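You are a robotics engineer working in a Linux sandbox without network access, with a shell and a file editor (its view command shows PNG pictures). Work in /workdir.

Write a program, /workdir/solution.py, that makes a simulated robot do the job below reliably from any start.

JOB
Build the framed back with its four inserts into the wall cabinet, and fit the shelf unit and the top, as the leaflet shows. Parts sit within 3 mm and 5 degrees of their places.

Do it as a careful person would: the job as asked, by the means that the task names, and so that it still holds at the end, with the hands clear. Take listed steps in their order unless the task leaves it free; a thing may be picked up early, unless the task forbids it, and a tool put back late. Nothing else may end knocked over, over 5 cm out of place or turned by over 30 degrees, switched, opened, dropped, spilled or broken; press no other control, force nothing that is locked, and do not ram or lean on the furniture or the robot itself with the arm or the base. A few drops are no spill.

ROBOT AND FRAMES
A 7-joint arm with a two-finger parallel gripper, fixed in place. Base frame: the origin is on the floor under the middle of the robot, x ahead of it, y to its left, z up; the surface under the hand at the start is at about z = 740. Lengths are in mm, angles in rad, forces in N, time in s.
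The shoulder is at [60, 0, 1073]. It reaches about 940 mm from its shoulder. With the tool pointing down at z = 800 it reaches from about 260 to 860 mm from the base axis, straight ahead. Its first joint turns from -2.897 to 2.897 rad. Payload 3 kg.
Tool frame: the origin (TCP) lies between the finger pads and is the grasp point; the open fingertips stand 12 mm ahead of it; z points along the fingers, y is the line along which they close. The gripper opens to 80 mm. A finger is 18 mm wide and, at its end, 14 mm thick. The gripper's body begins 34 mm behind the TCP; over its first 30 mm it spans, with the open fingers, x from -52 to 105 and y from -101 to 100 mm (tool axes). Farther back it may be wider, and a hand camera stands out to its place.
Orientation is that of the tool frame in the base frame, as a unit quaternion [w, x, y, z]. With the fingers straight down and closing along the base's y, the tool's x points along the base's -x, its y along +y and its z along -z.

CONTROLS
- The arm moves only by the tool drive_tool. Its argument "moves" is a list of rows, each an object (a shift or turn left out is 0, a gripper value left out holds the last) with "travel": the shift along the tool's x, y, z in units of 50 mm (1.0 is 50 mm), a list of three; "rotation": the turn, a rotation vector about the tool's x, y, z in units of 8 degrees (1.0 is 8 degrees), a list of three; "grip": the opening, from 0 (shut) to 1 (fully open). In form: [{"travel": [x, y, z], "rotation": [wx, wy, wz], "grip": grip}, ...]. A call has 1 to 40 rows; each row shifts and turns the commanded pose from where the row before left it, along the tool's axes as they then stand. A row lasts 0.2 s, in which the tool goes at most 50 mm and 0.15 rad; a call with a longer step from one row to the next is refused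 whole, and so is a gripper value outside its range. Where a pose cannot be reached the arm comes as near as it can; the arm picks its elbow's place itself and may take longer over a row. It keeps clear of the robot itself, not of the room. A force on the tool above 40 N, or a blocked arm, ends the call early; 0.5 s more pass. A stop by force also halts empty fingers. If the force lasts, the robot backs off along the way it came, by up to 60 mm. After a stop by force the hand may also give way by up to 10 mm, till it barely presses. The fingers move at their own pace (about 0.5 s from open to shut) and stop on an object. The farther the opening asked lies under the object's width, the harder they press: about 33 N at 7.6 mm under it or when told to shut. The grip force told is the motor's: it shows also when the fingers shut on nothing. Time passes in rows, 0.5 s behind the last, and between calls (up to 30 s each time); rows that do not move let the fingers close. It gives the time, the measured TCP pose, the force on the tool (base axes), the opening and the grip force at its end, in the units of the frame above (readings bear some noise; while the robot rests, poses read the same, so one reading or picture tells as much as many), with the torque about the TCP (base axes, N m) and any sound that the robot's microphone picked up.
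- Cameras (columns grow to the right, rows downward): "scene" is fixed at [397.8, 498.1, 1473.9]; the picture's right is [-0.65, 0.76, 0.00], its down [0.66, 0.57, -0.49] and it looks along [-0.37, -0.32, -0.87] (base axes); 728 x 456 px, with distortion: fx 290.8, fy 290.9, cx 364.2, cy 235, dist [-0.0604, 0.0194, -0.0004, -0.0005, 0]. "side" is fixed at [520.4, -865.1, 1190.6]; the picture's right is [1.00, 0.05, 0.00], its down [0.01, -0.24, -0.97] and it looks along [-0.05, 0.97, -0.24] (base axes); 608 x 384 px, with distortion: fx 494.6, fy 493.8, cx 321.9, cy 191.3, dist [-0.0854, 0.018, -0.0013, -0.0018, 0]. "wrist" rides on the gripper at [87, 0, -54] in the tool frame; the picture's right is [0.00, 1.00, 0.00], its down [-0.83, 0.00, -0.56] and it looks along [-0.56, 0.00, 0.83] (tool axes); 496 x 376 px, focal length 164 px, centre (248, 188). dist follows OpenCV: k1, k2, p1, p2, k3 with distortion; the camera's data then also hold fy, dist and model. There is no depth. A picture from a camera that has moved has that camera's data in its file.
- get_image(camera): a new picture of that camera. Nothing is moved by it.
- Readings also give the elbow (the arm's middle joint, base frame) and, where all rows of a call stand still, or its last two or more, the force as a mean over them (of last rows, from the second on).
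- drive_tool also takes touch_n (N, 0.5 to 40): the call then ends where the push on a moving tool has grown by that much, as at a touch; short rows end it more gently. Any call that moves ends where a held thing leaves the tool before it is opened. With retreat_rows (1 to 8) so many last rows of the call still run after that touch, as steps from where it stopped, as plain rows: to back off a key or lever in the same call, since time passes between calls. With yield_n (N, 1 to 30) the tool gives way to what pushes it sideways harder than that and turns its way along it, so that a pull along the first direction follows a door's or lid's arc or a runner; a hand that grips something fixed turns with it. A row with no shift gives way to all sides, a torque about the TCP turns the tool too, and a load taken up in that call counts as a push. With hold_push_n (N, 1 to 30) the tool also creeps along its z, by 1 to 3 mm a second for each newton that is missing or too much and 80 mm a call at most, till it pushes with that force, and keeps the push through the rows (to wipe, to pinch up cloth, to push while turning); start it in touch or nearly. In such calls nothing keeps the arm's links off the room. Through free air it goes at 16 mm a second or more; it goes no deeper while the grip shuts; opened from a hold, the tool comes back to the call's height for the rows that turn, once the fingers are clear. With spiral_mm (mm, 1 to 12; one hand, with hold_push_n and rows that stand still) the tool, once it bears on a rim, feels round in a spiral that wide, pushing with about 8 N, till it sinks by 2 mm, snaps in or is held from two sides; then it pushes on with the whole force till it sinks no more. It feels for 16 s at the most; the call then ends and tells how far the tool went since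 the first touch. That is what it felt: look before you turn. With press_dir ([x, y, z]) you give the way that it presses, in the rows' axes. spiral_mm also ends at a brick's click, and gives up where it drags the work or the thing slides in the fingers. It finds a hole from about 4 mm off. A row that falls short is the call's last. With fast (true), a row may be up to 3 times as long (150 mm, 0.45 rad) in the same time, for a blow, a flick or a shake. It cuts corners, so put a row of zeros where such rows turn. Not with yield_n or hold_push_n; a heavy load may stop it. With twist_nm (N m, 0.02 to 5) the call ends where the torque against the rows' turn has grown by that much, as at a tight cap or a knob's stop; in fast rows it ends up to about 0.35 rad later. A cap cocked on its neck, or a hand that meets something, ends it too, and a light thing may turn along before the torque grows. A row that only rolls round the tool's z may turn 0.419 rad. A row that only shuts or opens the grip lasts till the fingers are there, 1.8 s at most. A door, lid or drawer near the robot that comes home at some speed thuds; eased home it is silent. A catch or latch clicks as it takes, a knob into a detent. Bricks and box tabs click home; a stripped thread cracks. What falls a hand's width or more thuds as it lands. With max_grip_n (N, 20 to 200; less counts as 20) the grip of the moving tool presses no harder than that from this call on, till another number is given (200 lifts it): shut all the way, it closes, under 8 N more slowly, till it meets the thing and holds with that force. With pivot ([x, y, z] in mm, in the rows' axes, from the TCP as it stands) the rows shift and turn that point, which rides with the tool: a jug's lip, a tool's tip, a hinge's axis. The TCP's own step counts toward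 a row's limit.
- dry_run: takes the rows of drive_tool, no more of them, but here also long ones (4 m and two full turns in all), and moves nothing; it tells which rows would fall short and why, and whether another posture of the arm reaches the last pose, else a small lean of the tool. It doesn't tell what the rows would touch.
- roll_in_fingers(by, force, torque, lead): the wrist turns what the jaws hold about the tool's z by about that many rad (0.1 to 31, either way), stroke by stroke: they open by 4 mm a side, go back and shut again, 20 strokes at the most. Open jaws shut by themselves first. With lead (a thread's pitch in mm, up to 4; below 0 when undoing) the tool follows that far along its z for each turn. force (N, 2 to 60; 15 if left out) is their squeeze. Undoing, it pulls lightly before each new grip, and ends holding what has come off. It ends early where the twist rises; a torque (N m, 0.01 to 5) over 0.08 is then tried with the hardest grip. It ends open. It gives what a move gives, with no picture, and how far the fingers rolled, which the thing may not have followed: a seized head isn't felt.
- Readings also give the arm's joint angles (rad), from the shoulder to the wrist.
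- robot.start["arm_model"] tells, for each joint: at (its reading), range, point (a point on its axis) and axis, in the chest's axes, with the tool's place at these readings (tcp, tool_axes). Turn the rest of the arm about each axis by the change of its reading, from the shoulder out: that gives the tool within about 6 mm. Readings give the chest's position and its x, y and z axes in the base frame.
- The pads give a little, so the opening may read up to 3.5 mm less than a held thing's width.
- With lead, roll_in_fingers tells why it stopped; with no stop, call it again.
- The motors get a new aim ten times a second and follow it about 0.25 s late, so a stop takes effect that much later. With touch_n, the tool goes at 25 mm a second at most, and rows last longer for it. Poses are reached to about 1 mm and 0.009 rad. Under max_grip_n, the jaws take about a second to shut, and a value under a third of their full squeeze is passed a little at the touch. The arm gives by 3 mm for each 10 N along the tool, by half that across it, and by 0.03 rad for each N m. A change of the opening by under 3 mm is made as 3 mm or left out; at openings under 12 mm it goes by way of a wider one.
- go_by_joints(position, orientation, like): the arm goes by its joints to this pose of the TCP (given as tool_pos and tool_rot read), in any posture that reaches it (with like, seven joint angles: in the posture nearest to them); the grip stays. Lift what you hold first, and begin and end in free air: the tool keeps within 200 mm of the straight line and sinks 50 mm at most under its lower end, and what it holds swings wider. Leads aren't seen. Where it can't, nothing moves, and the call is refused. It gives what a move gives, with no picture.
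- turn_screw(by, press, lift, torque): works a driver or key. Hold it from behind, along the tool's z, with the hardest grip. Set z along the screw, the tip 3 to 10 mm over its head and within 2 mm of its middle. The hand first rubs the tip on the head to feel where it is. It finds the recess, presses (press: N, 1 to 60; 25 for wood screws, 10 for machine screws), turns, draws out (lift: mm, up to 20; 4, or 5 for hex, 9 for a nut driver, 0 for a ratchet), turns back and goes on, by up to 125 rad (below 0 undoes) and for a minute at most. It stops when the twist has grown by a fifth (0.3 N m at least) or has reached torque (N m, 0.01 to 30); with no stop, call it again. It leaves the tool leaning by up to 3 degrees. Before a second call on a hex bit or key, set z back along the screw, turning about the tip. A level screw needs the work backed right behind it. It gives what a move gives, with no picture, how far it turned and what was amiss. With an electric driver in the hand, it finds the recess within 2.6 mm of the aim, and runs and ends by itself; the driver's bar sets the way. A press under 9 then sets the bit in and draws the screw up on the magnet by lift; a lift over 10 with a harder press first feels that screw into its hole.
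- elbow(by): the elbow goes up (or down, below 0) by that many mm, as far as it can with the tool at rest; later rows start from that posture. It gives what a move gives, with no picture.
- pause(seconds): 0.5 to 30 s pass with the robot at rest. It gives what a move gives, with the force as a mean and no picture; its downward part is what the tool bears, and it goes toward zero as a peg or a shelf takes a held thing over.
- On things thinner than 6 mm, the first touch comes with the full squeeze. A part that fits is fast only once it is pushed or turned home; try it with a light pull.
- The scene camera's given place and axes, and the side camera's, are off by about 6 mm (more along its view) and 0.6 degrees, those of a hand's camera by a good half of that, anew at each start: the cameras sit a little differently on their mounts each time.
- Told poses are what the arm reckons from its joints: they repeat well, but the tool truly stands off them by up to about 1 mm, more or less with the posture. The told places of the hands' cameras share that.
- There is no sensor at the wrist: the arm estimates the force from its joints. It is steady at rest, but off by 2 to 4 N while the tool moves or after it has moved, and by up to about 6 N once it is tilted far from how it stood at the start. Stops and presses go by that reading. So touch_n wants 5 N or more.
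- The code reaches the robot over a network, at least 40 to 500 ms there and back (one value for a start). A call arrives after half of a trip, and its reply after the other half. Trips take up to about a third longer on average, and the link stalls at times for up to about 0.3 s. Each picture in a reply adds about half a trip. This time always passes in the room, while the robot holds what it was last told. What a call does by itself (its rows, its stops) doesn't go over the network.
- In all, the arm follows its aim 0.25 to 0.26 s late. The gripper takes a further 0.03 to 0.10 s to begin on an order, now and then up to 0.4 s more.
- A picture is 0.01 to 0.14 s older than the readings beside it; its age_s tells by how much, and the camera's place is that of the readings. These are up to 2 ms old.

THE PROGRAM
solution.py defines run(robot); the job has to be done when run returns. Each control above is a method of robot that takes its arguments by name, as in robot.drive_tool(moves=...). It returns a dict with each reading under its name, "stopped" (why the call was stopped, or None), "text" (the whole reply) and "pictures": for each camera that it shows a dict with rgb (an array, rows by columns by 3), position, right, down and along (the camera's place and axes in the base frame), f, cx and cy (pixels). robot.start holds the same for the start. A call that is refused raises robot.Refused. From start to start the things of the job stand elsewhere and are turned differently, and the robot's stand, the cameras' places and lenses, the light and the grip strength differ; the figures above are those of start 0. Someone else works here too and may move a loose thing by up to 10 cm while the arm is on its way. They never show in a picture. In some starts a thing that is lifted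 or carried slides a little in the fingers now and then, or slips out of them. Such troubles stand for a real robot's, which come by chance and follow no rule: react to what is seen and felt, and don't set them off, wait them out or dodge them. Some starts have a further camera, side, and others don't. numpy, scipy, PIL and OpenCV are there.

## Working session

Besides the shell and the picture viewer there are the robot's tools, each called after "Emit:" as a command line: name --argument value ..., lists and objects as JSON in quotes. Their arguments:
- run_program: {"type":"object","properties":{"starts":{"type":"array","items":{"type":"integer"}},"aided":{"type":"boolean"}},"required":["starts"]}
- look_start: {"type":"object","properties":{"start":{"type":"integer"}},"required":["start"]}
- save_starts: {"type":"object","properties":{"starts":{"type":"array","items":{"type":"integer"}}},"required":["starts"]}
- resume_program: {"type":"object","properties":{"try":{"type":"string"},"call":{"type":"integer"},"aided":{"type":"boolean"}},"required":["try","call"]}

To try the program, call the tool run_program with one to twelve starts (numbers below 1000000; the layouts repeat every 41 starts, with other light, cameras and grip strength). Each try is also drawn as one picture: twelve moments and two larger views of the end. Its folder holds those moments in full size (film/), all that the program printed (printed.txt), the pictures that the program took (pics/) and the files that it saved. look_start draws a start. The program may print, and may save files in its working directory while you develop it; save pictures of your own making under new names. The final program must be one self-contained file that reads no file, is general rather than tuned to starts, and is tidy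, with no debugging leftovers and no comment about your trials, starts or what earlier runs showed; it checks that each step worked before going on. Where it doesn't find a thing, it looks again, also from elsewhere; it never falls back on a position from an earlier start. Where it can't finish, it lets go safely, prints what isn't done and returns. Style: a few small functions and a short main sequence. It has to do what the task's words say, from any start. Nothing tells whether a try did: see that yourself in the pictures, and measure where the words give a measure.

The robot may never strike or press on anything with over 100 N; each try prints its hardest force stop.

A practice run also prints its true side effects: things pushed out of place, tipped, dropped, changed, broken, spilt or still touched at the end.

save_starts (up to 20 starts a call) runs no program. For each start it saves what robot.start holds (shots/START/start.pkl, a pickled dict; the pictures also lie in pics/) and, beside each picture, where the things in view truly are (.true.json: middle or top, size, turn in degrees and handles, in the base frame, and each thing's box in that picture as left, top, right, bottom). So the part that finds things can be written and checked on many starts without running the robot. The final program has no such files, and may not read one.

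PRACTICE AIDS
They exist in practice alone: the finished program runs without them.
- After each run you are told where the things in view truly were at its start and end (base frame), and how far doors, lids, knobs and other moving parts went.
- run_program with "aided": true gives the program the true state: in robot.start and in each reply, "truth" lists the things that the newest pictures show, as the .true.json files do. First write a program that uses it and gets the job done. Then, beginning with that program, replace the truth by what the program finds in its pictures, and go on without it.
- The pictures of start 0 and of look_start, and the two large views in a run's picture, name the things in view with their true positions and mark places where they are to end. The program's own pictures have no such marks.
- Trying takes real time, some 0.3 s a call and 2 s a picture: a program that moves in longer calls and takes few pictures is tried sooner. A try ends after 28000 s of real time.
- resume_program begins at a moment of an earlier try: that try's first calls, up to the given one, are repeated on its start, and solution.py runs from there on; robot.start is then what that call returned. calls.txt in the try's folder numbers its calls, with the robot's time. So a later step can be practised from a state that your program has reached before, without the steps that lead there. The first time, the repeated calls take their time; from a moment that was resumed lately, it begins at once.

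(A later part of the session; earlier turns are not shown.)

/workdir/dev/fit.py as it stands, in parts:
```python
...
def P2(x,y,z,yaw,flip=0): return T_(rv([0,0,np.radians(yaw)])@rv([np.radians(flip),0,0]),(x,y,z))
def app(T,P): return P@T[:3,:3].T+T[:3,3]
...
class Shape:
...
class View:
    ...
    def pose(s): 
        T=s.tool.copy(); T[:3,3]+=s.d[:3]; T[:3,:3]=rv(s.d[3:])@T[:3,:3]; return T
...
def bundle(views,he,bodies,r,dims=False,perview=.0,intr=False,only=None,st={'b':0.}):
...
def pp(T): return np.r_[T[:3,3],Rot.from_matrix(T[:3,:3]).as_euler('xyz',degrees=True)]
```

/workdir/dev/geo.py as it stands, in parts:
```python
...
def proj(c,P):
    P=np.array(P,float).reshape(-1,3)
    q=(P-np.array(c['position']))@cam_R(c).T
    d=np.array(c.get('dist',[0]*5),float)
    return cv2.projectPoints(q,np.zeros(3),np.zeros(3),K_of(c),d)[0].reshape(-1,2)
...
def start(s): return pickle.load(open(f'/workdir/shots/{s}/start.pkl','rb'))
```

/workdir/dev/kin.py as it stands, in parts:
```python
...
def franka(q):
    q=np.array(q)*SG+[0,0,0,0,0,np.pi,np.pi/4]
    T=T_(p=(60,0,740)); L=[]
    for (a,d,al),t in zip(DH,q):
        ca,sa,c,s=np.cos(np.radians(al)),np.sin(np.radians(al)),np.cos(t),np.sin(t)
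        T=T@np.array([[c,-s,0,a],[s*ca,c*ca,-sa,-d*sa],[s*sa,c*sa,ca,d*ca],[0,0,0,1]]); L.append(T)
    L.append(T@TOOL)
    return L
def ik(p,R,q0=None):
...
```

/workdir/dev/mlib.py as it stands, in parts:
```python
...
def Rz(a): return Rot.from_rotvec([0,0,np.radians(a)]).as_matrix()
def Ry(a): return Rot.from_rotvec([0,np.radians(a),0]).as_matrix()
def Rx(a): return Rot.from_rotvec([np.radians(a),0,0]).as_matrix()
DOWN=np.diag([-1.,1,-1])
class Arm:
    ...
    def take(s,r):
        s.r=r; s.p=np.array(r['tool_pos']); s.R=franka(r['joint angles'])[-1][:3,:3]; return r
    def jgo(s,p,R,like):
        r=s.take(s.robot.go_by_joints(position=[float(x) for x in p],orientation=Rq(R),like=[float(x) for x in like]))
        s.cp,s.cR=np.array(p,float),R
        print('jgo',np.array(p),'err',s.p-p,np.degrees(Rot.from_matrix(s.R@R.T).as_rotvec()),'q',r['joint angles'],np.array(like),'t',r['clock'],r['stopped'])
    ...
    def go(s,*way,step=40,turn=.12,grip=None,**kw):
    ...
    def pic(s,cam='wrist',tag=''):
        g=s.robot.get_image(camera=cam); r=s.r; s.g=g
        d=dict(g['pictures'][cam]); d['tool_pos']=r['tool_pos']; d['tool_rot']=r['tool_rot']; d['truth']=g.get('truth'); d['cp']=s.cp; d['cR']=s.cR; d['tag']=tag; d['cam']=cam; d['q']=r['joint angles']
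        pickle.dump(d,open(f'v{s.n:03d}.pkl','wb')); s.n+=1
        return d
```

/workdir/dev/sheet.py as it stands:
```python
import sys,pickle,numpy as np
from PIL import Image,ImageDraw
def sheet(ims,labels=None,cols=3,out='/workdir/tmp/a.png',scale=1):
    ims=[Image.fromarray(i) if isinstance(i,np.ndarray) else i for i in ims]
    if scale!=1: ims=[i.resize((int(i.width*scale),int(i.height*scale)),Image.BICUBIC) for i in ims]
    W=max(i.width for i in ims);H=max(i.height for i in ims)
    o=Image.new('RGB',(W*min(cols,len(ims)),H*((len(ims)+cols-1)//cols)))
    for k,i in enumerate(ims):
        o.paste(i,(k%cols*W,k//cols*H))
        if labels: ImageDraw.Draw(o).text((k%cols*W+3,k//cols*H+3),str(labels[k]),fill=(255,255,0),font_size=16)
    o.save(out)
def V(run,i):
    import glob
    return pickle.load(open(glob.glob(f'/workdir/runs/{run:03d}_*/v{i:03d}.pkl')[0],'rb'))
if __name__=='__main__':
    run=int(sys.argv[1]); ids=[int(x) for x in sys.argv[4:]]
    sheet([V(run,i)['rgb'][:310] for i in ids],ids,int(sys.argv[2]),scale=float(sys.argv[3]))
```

View /workdir/tmp/a.png

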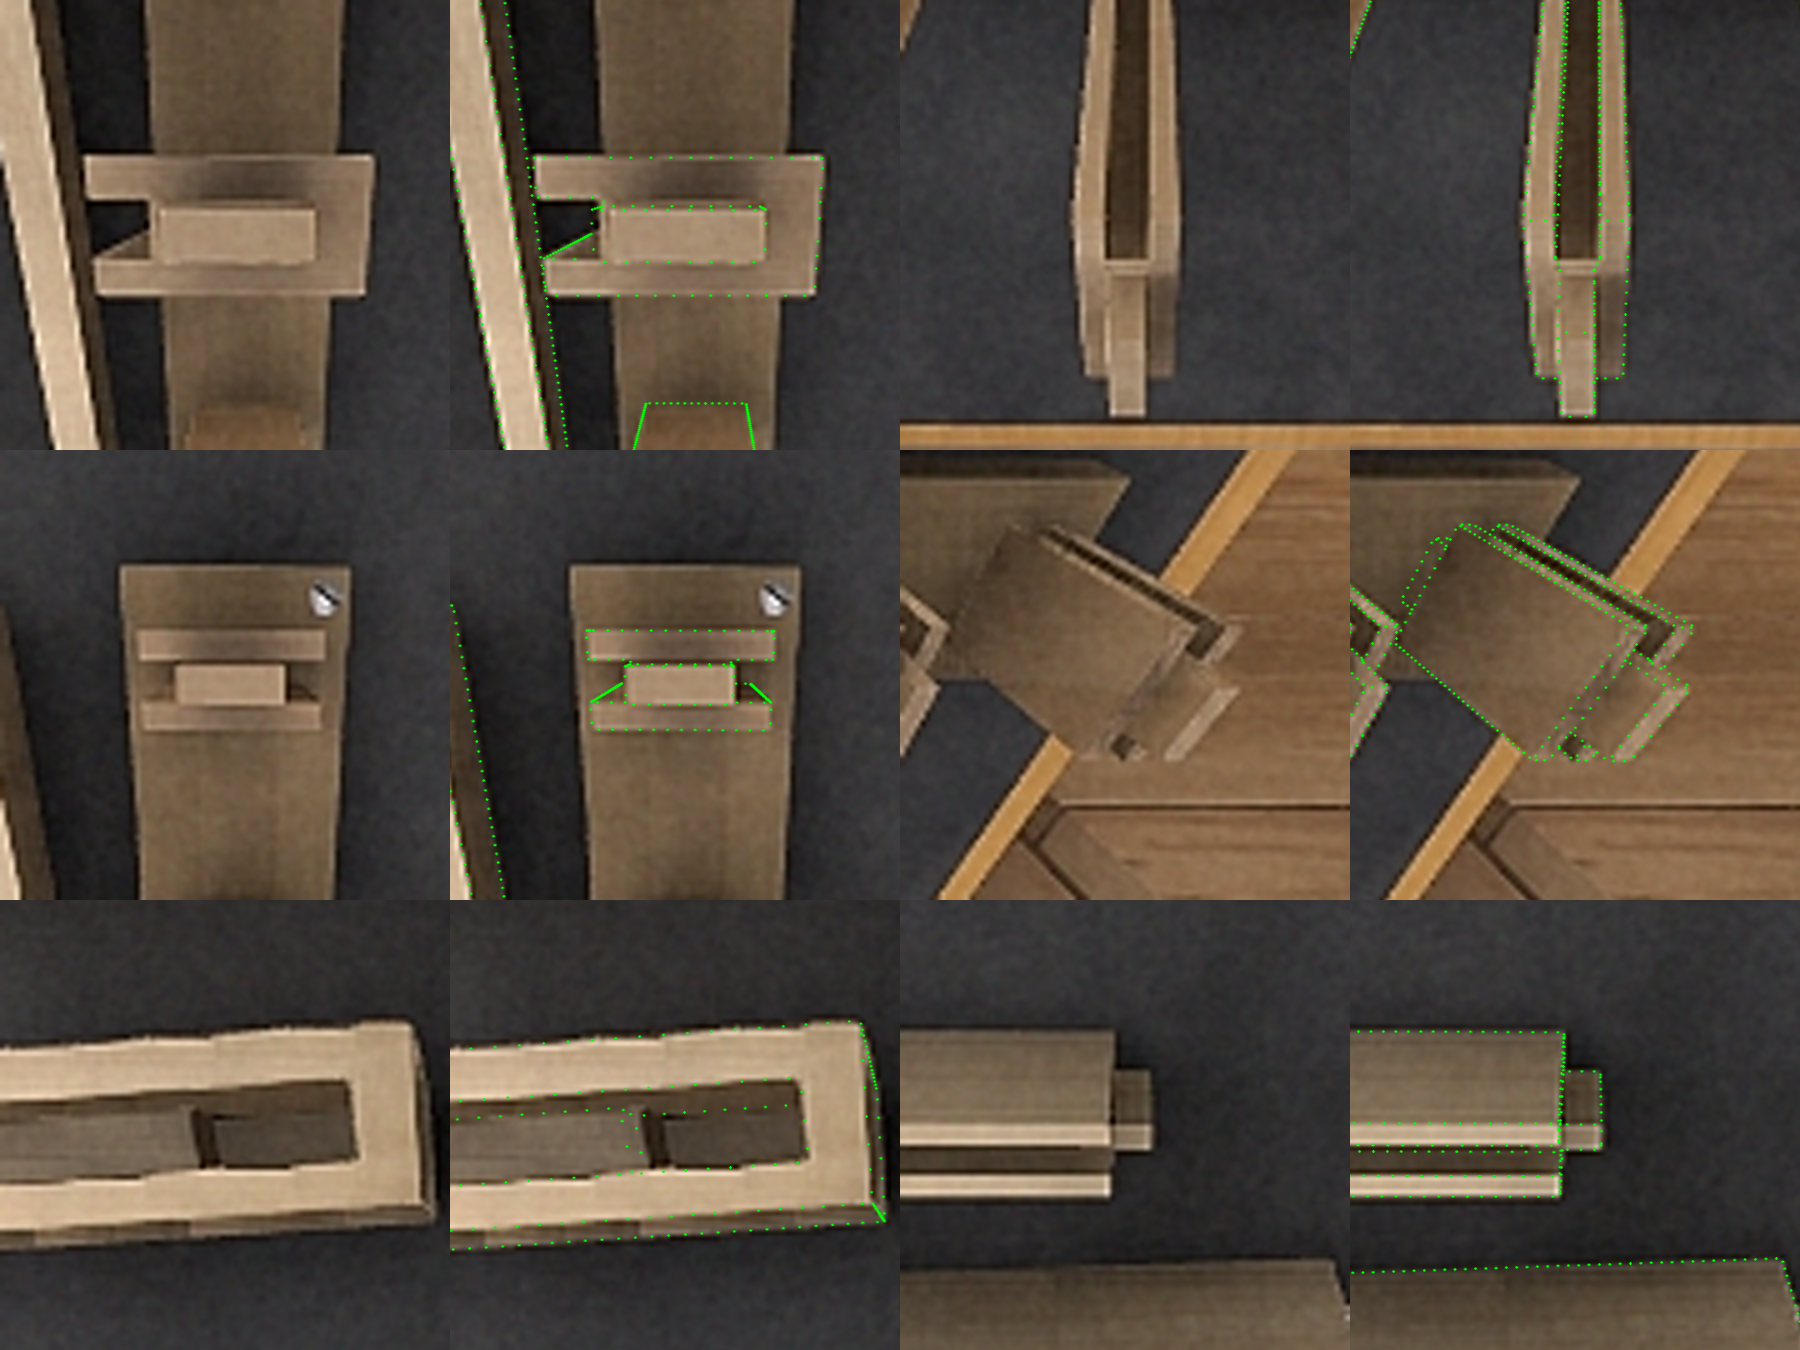

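```bash
cd /workdir
cat > solution.py <<'EOF'
import sys; sys.path.insert(0,'/workdir/dev')
from mlib import *
def run(robot):
    a=Arm(robot)
    a.go((a.p*[1,1,0]+[0,0,1130],a.R))
    views=[(az,420,0,15,r) for az,r in zip((100,70,40,10,-20),(15,-12,12,-12,-15))]+[(az,600,180,20,r) for az,r in zip((-5,25,55,85),(12,-12,12,-12))]
    for az,rad,yaw,pitch,roll in views:
        R=Rz(az+yaw)@Ry(pitch)@Rx(-roll)@DOWN; p=np.array([60,0,1130.])+Rz(az)@[rad,0,0]
        q=ik(p,R,[np.radians(az),0,0,1.9,0,1,-np.radians(yaw)])
        a.jgo(p,R,q); a.take(robot.pause(seconds=.5)); a.pic()
EOF
```

```text
(no output)
```

Emit:
run_program --starts '[0,22,35]'

```text
start 0: the program ran to its end; ended at 37 s after 28 calls; force stops 0; side effects: none; picture: runs/009_start0/film.png
truly, at the start (base frame, mm): 
truly, at the end (base frame, mm): 
go [ 346.1  340.2 1130. ] err [-0.3 -0.5 -0.3] [ 0.05 -0.02  0.03] F [-2.0, 0.6, 0.3] q [0.86, -0.354, 0.009, 2.292, 0.003, 1.203, 0.867] t 1.0 None []
jgo [ -12.93  413.62 1130.  ] err [-0.67 -0.32  0.3 ] [-0.2  -0.26  0.21] q [1.789, -0.251, 0.065, 2.164, -0.222, 1.52, 0.11] [ 1.86 -0.25  0.    2.17 -0.23  1.52  0.12] t 3.3 None
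jgo [ 203.65  394.67 1130.  ] err [ 0.35 -0.27 -0.1 ] [0.16 0.07 0.18] q [1.143, -0.255, -0.01, 2.164, 0.185, 1.511, -0.101] [ 1.13 -0.25 -0.    2.16  0.19  1.51 -0.1 ] t 6.6 None
jgo [ 381.74  269.97 1130.  ] err [-0.54  0.83 -0.2 ] [ 0.15 -0.05  0.06] q [0.808, -0.255, -0.017, 2.164, -0.188, 1.511, 0.103] [ 0.79 -0.25  0.    2.16 -0.19  1.51  0.1 ] t 10.2 None
jgo [ 473.62   72.93 1130.  ] err [-0.52  0.27 -0.2 ] [ 0.08 -0.08 -0.05] q [0.084, -0.257, 0.002, 2.166, 0.188, 1.511, -0.098] [ 0.09 -0.25 -0.    2.16  0.19  1.51 -0.1 ] t 13.5 None
jgo [ 454.67 -143.65 1130.  ] err [0.13 0.75 0.3 ] [0.14 0.14 0.26] q [-0.468, -0.25, 0.009, 2.162, 0.234, 1.524, -0.126] [-0.46 -0.25 -0.    2.17  0.23  1.52 -0.12] t 17.3 None
jgo [ 657.72  -52.29 1130.  ] err [ 0.38  0.99 -0.3 ] [-0.24  0.16  0.08] q [-0.087, -0.04, -0.042, 2.07, 0.307, 0.798, -3.403] [-0.13 -0.04 -0.    2.07  0.32  0.8  -3.41] t 24.0 None
jgo [ 603.78  253.57 1130.  ] err [ 0.92 -0.27 -0.2 ] [-0.01  0.27  0.11] q [0.192, -0.04, 0.284, 2.068, -0.295, 0.798, -2.892] [ 0.48 -0.04  0.    2.07 -0.32  0.8  -2.87] t 27.9 None
jgo [ 404.15  491.49 1130.  ] err [ 0.15 -0.29  0.4 ] [ 0.03 -0.19  0.07] q [0.82, -0.045, 0.093, 2.075, 0.321, 0.796, -3.416] [ 0.92 -0.04 -0.    2.07  0.32  0.8  -3.41] t 31.2 None
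jgo [ 112.29  597.72 1130.  ] err [ 0.51 -0.32 -0.2 ] [ 0.01 -0.08  0.06] q [1.381, -0.044, 0.145, 2.075, -0.309, 0.794, -2.88] [ 1.53 -0.04  0.    2.07 -0.32  0.8  -2.87] t 35.4 None

start 22: the program ran to its end; ended at 43 s after 28 calls; force stops 0; side effects: none; picture: runs/009_start22/film.png
truly, at the start (base frame, mm): 
truly, at the end (base frame, mm): 
go [ 383.  -297.7 1130. ] err [-0.1  0.   0.6] [-0.   -0.12 -0.01] F [1.4, -1.3, -1.1] q [0.089, -0.51, -0.717, 2.293, -0.342, 1.262, -0.454] t 1.3 None []
jgo [ -12.93  413.62 1130.  ] err [-0.07 -0.12 -0.2 ] [-0.03 -0.14  0.04] q [1.794, -0.253, 0.058, 2.166, -0.222, 1.517, 0.112] [ 1.86 -0.25  0.    2.17 -0.23  1.52  0.12] t 5.2 None
jgo [ 203.65  394.67 1130.  ] err [ 0.15  0.03 -0.4 ] [-0.25  0.04 -0.11] q [1.117, -0.251, 0.014, 2.162, 0.188, 1.515, -0.099] [ 1.13 -0.25 -0.    2.16  0.19  1.51 -0.1 ] t 9.4 None
jgo [ 381.74  269.97 1130.  ] err [-0.44 -0.27  0.3 ] [ 0.27 -0.01 -0.33] q [0.773, -0.257, 0.01, 2.164, -0.18, 1.511, 0.098] [ 0.79 -0.25  0.    2.16 -0.19  1.51  0.1 ] t 13.1 None
jgo [ 473.62   72.93 1130.  ] err [0.28 0.07 0.  ] [0.11 0.03 0.05] q [0.089, -0.253, -0.003, 2.162, 0.187, 1.513, -0.099] [ 0.09 -0.25 -0.    2.16  0.19  1.51 -0.1 ] t 17.1 None
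jgo [ 454.67 -143.65 1130.  ] err [-0.27 -0.95 -0.3 ] [ 0.04 -0.04  0.14] q [-0.475, -0.251, 0.012, 2.164, 0.234, 1.52, -0.129] [-0.46 -0.25 -0.    2.17  0.23  1.52 -0.12] t 21.0 None
jgo [ 657.72  -52.29 1130.  ] err [0.08 0.29 0.  ] [-0.13 -0.07 -0.02] q [-0.094, -0.042, -0.037, 2.073, 0.312, 0.794, -3.407] [-0.13 -0.04 -0.    2.07  0.32  0.8  -3.41] t 28.3 None
jgo [ 603.78  253.57 1130.  ] err [-0.88  0.63  0.5 ] [ 0.03  0.12 -0.2 ] q [0.188, -0.045, 0.29, 2.072, -0.297, 0.798, -2.883] [ 0.48 -0.04  0.    2.07 -0.32  0.8  -2.87] t 32.3 None
jgo [ 404.15  491.49 1130.  ] err [-0.05  0.01  0.2 ] [ 0.09 -0.14 -0.22] q [0.777, -0.045, 0.138, 2.075, 0.323, 0.794, -3.41] [ 0.92 -0.04 -0.    2.07  0.32  0.8  -3.41] t 37.1 None
jgo [ 112.29  597.72 1130.  ] err [-0.29 -0.52 -0.2 ] [-0.05 -0.18 -0.1 ] q [1.363, -0.044, 0.164, 2.073, -0.311, 0.798, -2.876] [ 1.53 -0.04  0.    2.07 -0.32  0.8  -2.87] t 41.0 None

start 35: the program ran to its end; ended at 45 s after 28 calls; force stops 0; side effects: none; picture: runs/009_start35/film.png
truly, at the start (base frame, mm): wall cabinet carcass middle [541.0, 327.0, 847.0], turned -39.0 degrees; long rail middle [445.0, 531.0, 755.0], turned 43.0 degrees; long rail middle [370.0, 585.0, 755.0], turned 51.0 degrees; tenoned rail middle [445.0, 597.0, 754.0], turned 45.0 degrees; long stile middle [331.0, 617.0, 828.0], turned 135.0 degrees; short muntin middle [255.0, 540.0, 785.0], turned -45.0 degrees; long stile middle [369.0, 655.0, 828.0], turned -45.0 degrees; short muntin middle [293.0, 578.0, 785.0], turned -45.0 degrees; cherry insert middle [800.0, 204.0, 777.0], turned -45.0 degrees; cherry insert middle [765.0, 168.0, 777.0], turned -45.0 degrees; cherry insert middle [730.0, 133.0, 777.0], turned -45.0 degrees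; cherry insert middle [694.0, 98.0, 777.0], turned -45.0 degrees; shelf unit middle [913.0, 233.0, 788.0], turned -80.0 degrees; cabinet top board middle [779.0, 529.0, 759.0], turned 174.0 degrees
truly, at the end (base frame, mm): wall cabinet carcass middle [541.0, 327.0, 847.0], turned -39.0 degrees; long rail middle [445.0, 531.0, 755.0], turned 43.0 degrees; long rail middle [370.0, 585.0, 755.0], turned 51.0 degrees; tenoned rail middle [445.0, 597.0, 754.0], turned 45.0 degrees; long stile middle [331.0, 617.0, 828.0], turned 135.0 degrees; short muntin middle [255.0, 540.0, 785.0], turned -45.0 degrees; long stile middle [369.0, 655.0, 828.0], turned -45.0 degrees; short muntin middle [293.0, 578.0, 785.0], turned -45.0 degrees; cherry insert middle [800.0, 204.0, 777.0], turned -45.0 degrees; cherry insert middle [765.0, 168.0, 777.0], turned -45.0 degrees; cherry insert middle [730.0, 133.0, 777.0], turned -45.0 degrees; cherry insert middle [694.0, 98.0, 777.0], turned -45.0 degrees; shelf unit middle [913.0, 233.0, 788.0], turned -80.0 degrees; cabinet top board middle [779.0, 529.0, 759.0], turned 174.0 degrees; cotton rag middle [-180.0, 576.0, 883.0], its own corners [[-177.0, 397.0, 881.0], [-7.0, 569.0, 882.0], [-185.0, 753.0, 881.0], [-360.0, 580.0, 882.0]], 96% lying open
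go [ 256.8  397.9 1130. ] err [-0.2  0.1  0.5] [-0.03 -0.05 -0.03] F [0.5, -1.0, 0.3] q [1.094, -0.354, 0.014, 2.29, 0.005, 1.206, 1.107] t 1.1 None []
jgo [ -12.93  413.62 1130.  ] err [-0.47 -0.02 -0.3 ] [-0.12 -0.03  0.06] q [1.78, -0.251, 0.07, 2.166, -0.218, 1.515, 0.108] [ 1.86 -0.25  0.    2.17 -0.23  1.52  0.12] t 3.6 None
jgo [ 203.65  394.67 1130.  ] err [-0.15 -0.27 -0.1 ] [0.04 0.03 0.05] q [1.114, -0.255, 0.017, 2.164, 0.19, 1.513, -0.103] [ 1.13 -0.25 -0.    2.16  0.19  1.51 -0.1 ] t 8.0 None
jgo [ 381.74  269.97 1130.  ] err [ 1.16 -0.67 -0.1 ] [0.25 0.03 0.05] q [0.768, -0.257, 0.012, 2.166, -0.182, 1.508, 0.089] [ 0.79 -0.25  0.    2.16 -0.19  1.51  0.1 ] t 11.7 None
jgo [ 473.62   72.93 1130.  ] err [ 0.48 -0.23  0.3 ] [0.24 0.3  0.07] q [0.091, -0.251, -0.007, 2.161, 0.188, 1.517, -0.101] [ 0.09 -0.25 -0.    2.16  0.19  1.51 -0.1 ] t 16.0 None
jgo [ 454.67 -143.65 1130.  ] err [ 0.23 -0.35  0.  ] [ 0.24  0.18 -0.01] q [-0.464, -0.248, 0.002, 2.161, 0.234, 1.524, -0.124] [-0.46 -0.25 -0.    2.17  0.23  1.52 -0.12] t 20.3 None
jgo [ 657.72  -52.29 1130.  ] err [0.28 0.29 0.  ] [ 0.01  0.19 -0.18] q [-0.082, -0.04, -0.049, 2.07, 0.311, 0.799, -3.402] [-0.13 -0.04 -0.    2.07  0.32  0.8  -3.41] t 27.9 None
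jgo [ 603.78  253.57 1130.  ] err [ 0.12 -0.97  0.1 ] [-0.13  0.12 -0.02] q [0.199, -0.044, 0.279, 2.072, -0.3, 0.798, -2.885] [ 0.48 -0.04  0.    2.07 -0.32  0.8  -2.87] t 32.8 None
jgo [ 404.15  491.49 1130.  ] err [-0.05  0.01  0.2 ] [-0.14 -0.29  0.21] q [0.742, -0.044, 0.173, 2.073, 0.321, 0.798, -3.416] [ 0.92 -0.04 -0.    2.07  0.32  0.8  -3.41] t 37.2 None
jgo [ 112.29  597.72 1130.  ] err [ 0.71  0.18 -0.1 ] [ 0.    0.18 -0.12] q [1.332, -0.042, 0.194, 2.073, -0.302, 0.794, -2.88] [ 1.53 -0.04  0.    2.07 -0.32  0.8  -2.87] t 42.3 None
```

```bash
cd /workdir; ls runs; cd dev; python3 sheet.py 10 3 1 0 1 2 3 4 5 6 7 8
```

```text
001_start0
003_start1
005_start1
006_start1
007_start1
008_start1
009_start0
009_start22
009_start35Traceback (most recent call last):
  File "/workdir/dev/sheet.py", line 17, in <module>
    sheet([V(run,i)['rgb'][:310] for i in ids],ids,int(sys.argv[2]),scale=float(sys.argv[3]))
           ~^^^^^^^
  File "/workdir/dev/sheet.py", line 14, in V
    return pickle.load(open(glob.glob(f'/workdir/runs/{run:03d}_*/v{i:03d}.pkl')[0],'rb'))
                            ~~~~~~~~~~~~~~~~~~~~~~~~~~~~~~~~~~~~~~~~~~~~~~~~~~~~^^^
IndexError: list index out of range
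```

```bash
cd /workdir; sed -i "s/^def run(robot):/def run(robot):\n    sys.stdout=open('log.txt','w',buffering=1)/" solution.py; cd dev; python3 - <<'EOF'
s=open('sheet.py').read()
s=s.replace("def V(run,i):","def V(run,i,st='*'):").replace("{run:03d}_*/","{run:03d}_start{st}/")
open('sheet.py','w').write(s)
from sheet import *
sheet([V(9,i,35)['rgb'][:310] for i in range(9)],range(9))
EOF
```

```text
(no output)
```

View /workdir/tmp/a.png

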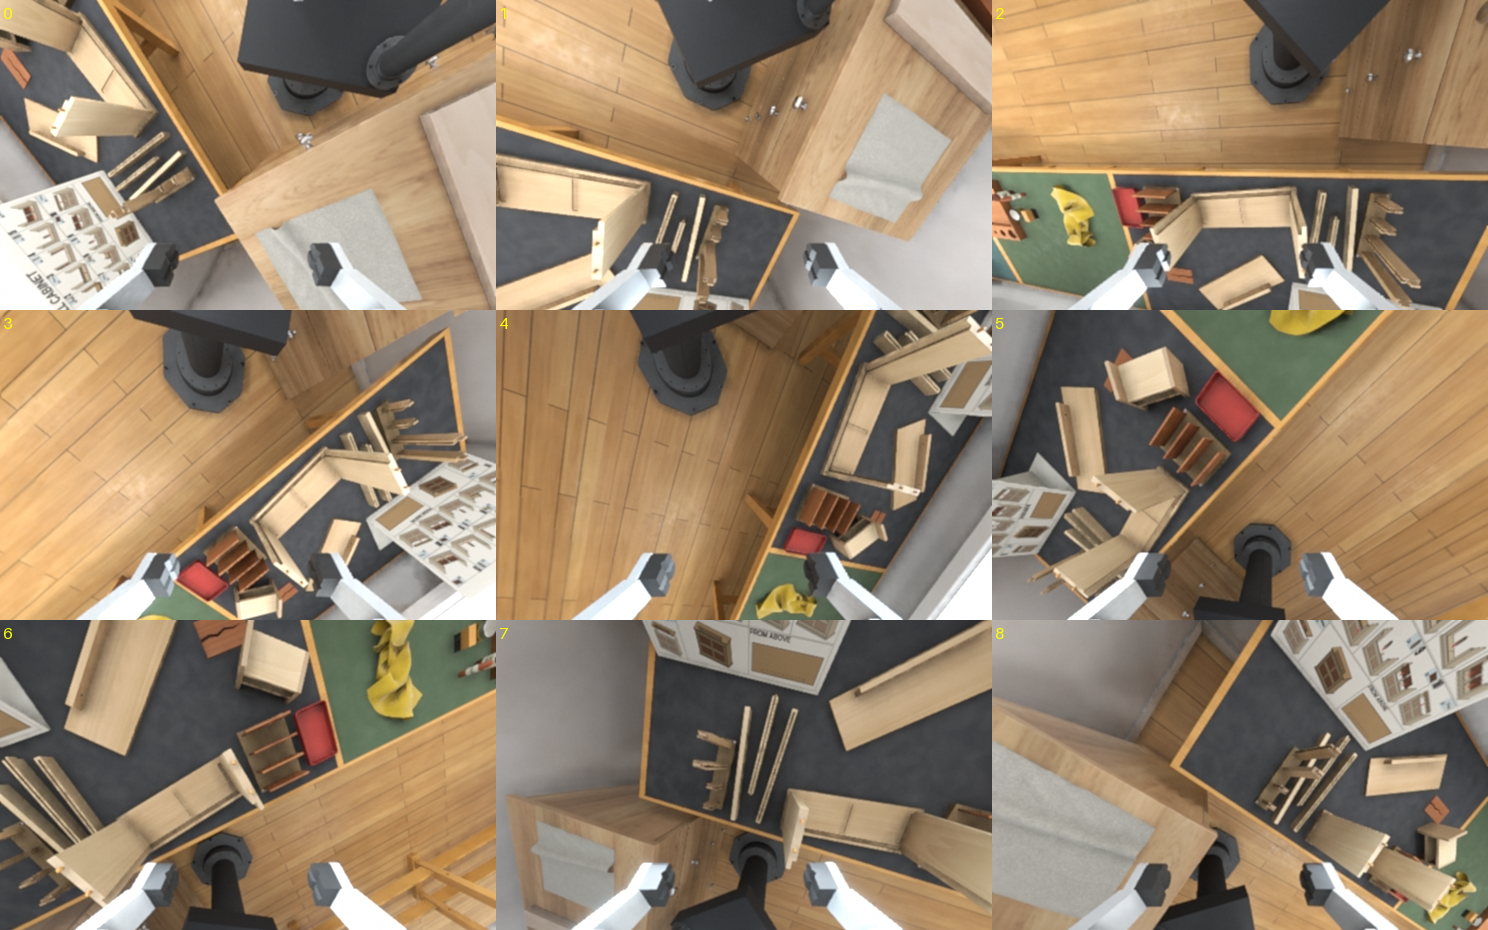

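```bash
cd /workdir/dev; cat > hand.py <<'EOF'
from kin import *; from geo import *; from sheet import *
import itertools
H=[(-22,22,-102,102,-50,-34),(-32,32,-102,102,-100,-50),(-53,-25,-25,25,-98,-48),(70,112,-16,16,-82,-42),(30,80,-6,6,-105,-60),
 (-9,9,40,55,-6,12),(-10.5,10.5,40,61,-20,-6),(-10.5,10.5,40,67,-34,-20),(-9,9,-55,-40,-6,12),(-10.5,10.5,-61,-40,-20,-6),(-10.5,10.5,-67,-40,-34,-20)]
L=[]
for s in range(40):
    d=start(s); T=franka(d['arm_model']['at'])[-1]
    for cam in ('scene','side'):
        c=d['pictures'][cam]; P=T[:3,3]+[-20,0,50]; z=(P-c['position'])@c['along']; u=proj(c,P)[0]; r=c['f']/z*130
        if z>0 and r*.6<u[0]<c['rgb'].shape[1]-r*.6 and r*.5<u[1]<c['rgb'].shape[0]-r*.5:
            dv=(P-c['position']);dv/=np.linalg.norm(dv); L.append((r,s,cam,u,dv))
L.sort(key=lambda x:-x[0]); ims=[];lab=[]
sel=[l for l in L if abs(l[4][1])>.93][:4]+[l for l in L if l[4][0]<-.25][:2]+[l for l in L if l[4][0]>.6][:2]
for r,s,cam,u,dv in sel:
    d=start(s); c=d['pictures'][cam]; T=franka(d['arm_model']['at'])[-1]; z=220/r
    im=cv2.warpAffine(c['rgb'],np.array([[z,0,220-z*u[0]],[0,z,220-z*u[1]]]),(440,440),flags=cv2.INTER_CUBIC)
    for b in H:
        C=np.array(list(itertools.product(b[0:2],b[2:4],b[4:6]))); p=(proj(c,C@T[:3,:3].T+T[:3,3])-.5-u)*z+220
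        for i in range(8):
            for k in (1,2,4):
                if not i&k: cv2.line(im,tuple(p[i].astype(int)),tuple(p[i|k].astype(int)),(0,255,0),1)
    ims.append(im);lab.append(f'{s}{cam}')
sheet(ims,lab,4)
EOF
python3 hand.py
cat > m2.py <<'EOF'
from m1 import *
he,bodies,vd=pickle.load(open('m1.pkl','rb'))
for v,(d,f,k1) in zip(views,vd): v.d=d
def loc(i,u,z,T):
    v=views[i]; cam=v.pose()@he; r=cam[:3,:3]@np.r_[(np.array(u)/1.2-.5-v.c)/v.f,1]; return app(np.linalg.inv(T),cam[:3,3]+r*(740.5+z-cam[2,3])/r[2])
Tr=P2(100.2,597.2,740.5,-45);Ti=P2(535.05,149.9,740.5,-45)
for z in (10,16):
  print([loc(24,u,z,Tr) for u in ((1409-1190,457-372),(1620-1190,457-372))],[loc(27,u,z,Tr) for u in ((1457-1190,821-744),(1511-1190,821-744))])
  print([loc(31,u,z,Ti) for u in ((774-595,1302-1116),(1007-595,1302-1116))],[loc(5,u,z,Ti) for u in ((1447-1190,40),(1445-1190,189))])
rack=Shape([(-23,23,-104,104,0,16)]); irack=Shape([(-62,62,-92,92,0,10)])
bodies+=[(rack,Tr),(irack,Ti)]
for r in (5,4,3,2,2,1.5): bundle(views,he,bodies,r,dims=True,only=(14,15))
for k in (14,15): print(pp(bodies[k][1]),bodies[k][0].g)
# dowels
for (i,u),(j,w) in (((5,(1479-1190,141)),(7,(936-595,596-372))),((5,(1481-1190,241)),(7,(1044-595,596-372)))):
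    print(loc(i,u,213,bodies[0][1]),loc(j,w,213,bodies[0][1]))
print(loc(6,(292,510-372),213,bodies[0][1]),loc(6,(294,611-372),213,bodies[0][1]))
EOF
python3 m2.py
```

```text
[array([20.28, 98.95, 10.  ]), array([ 20.55, -99.08,  10.  ])] [array([ 22.06, -96.88,  10.  ]), array([-21.89, -96.94,  10.  ])]
[array([64.59, 88.91, 10.  ]), array([ 64.76, -87.74,  10.  ])] [array([-66.8, -86.6,  10. ]), array([-66.13,  85.53,  10.  ])]
[array([21.72, 96.94, 16.  ]), array([ 21.98, -95.7 ,  16.  ])] [array([ 21.33, -96.56,  16.  ]), array([-21.3 , -96.62,  16.  ])]
[array([67.11, 85.08, 16.  ]), array([ 67.27, -84.02,  16.  ])] [array([-67.8 , -85.72,  16.  ]), array([-67.15,  82.79,  16.  ])]
numpy/_core/fromnumeric.py:3860: RuntimeWarning: Mean of empty slice.
  return _methods._mean(a, axis=axis, dtype=dtype,
numpy/_core/_methods.py:144: RuntimeWarning: invalid value encountered in scalar divide
  ret = ret.dtype.type(ret / rcount)
Traceback (most recent call last):
  File "/workdir/dev/m2.py", line 12, in <module>
    for r in (5,4,3,2,2,1.5): bundle(views,he,bodies,r,dims=True,only=(14,15))
                              ~~~~~~^^^^^^^^^^^^^^^^^^^^^^^^^^^^^^^^^^^^^^^^^^
  File "/workdir/dev/fit.py", line 123, in bundle
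    rr=np.vstack(rr); res.append(rr); pv.append(np.median(np.abs(rr[rr[:,1]>.3,0])))
ValueError: need at least one array to concatenate
```

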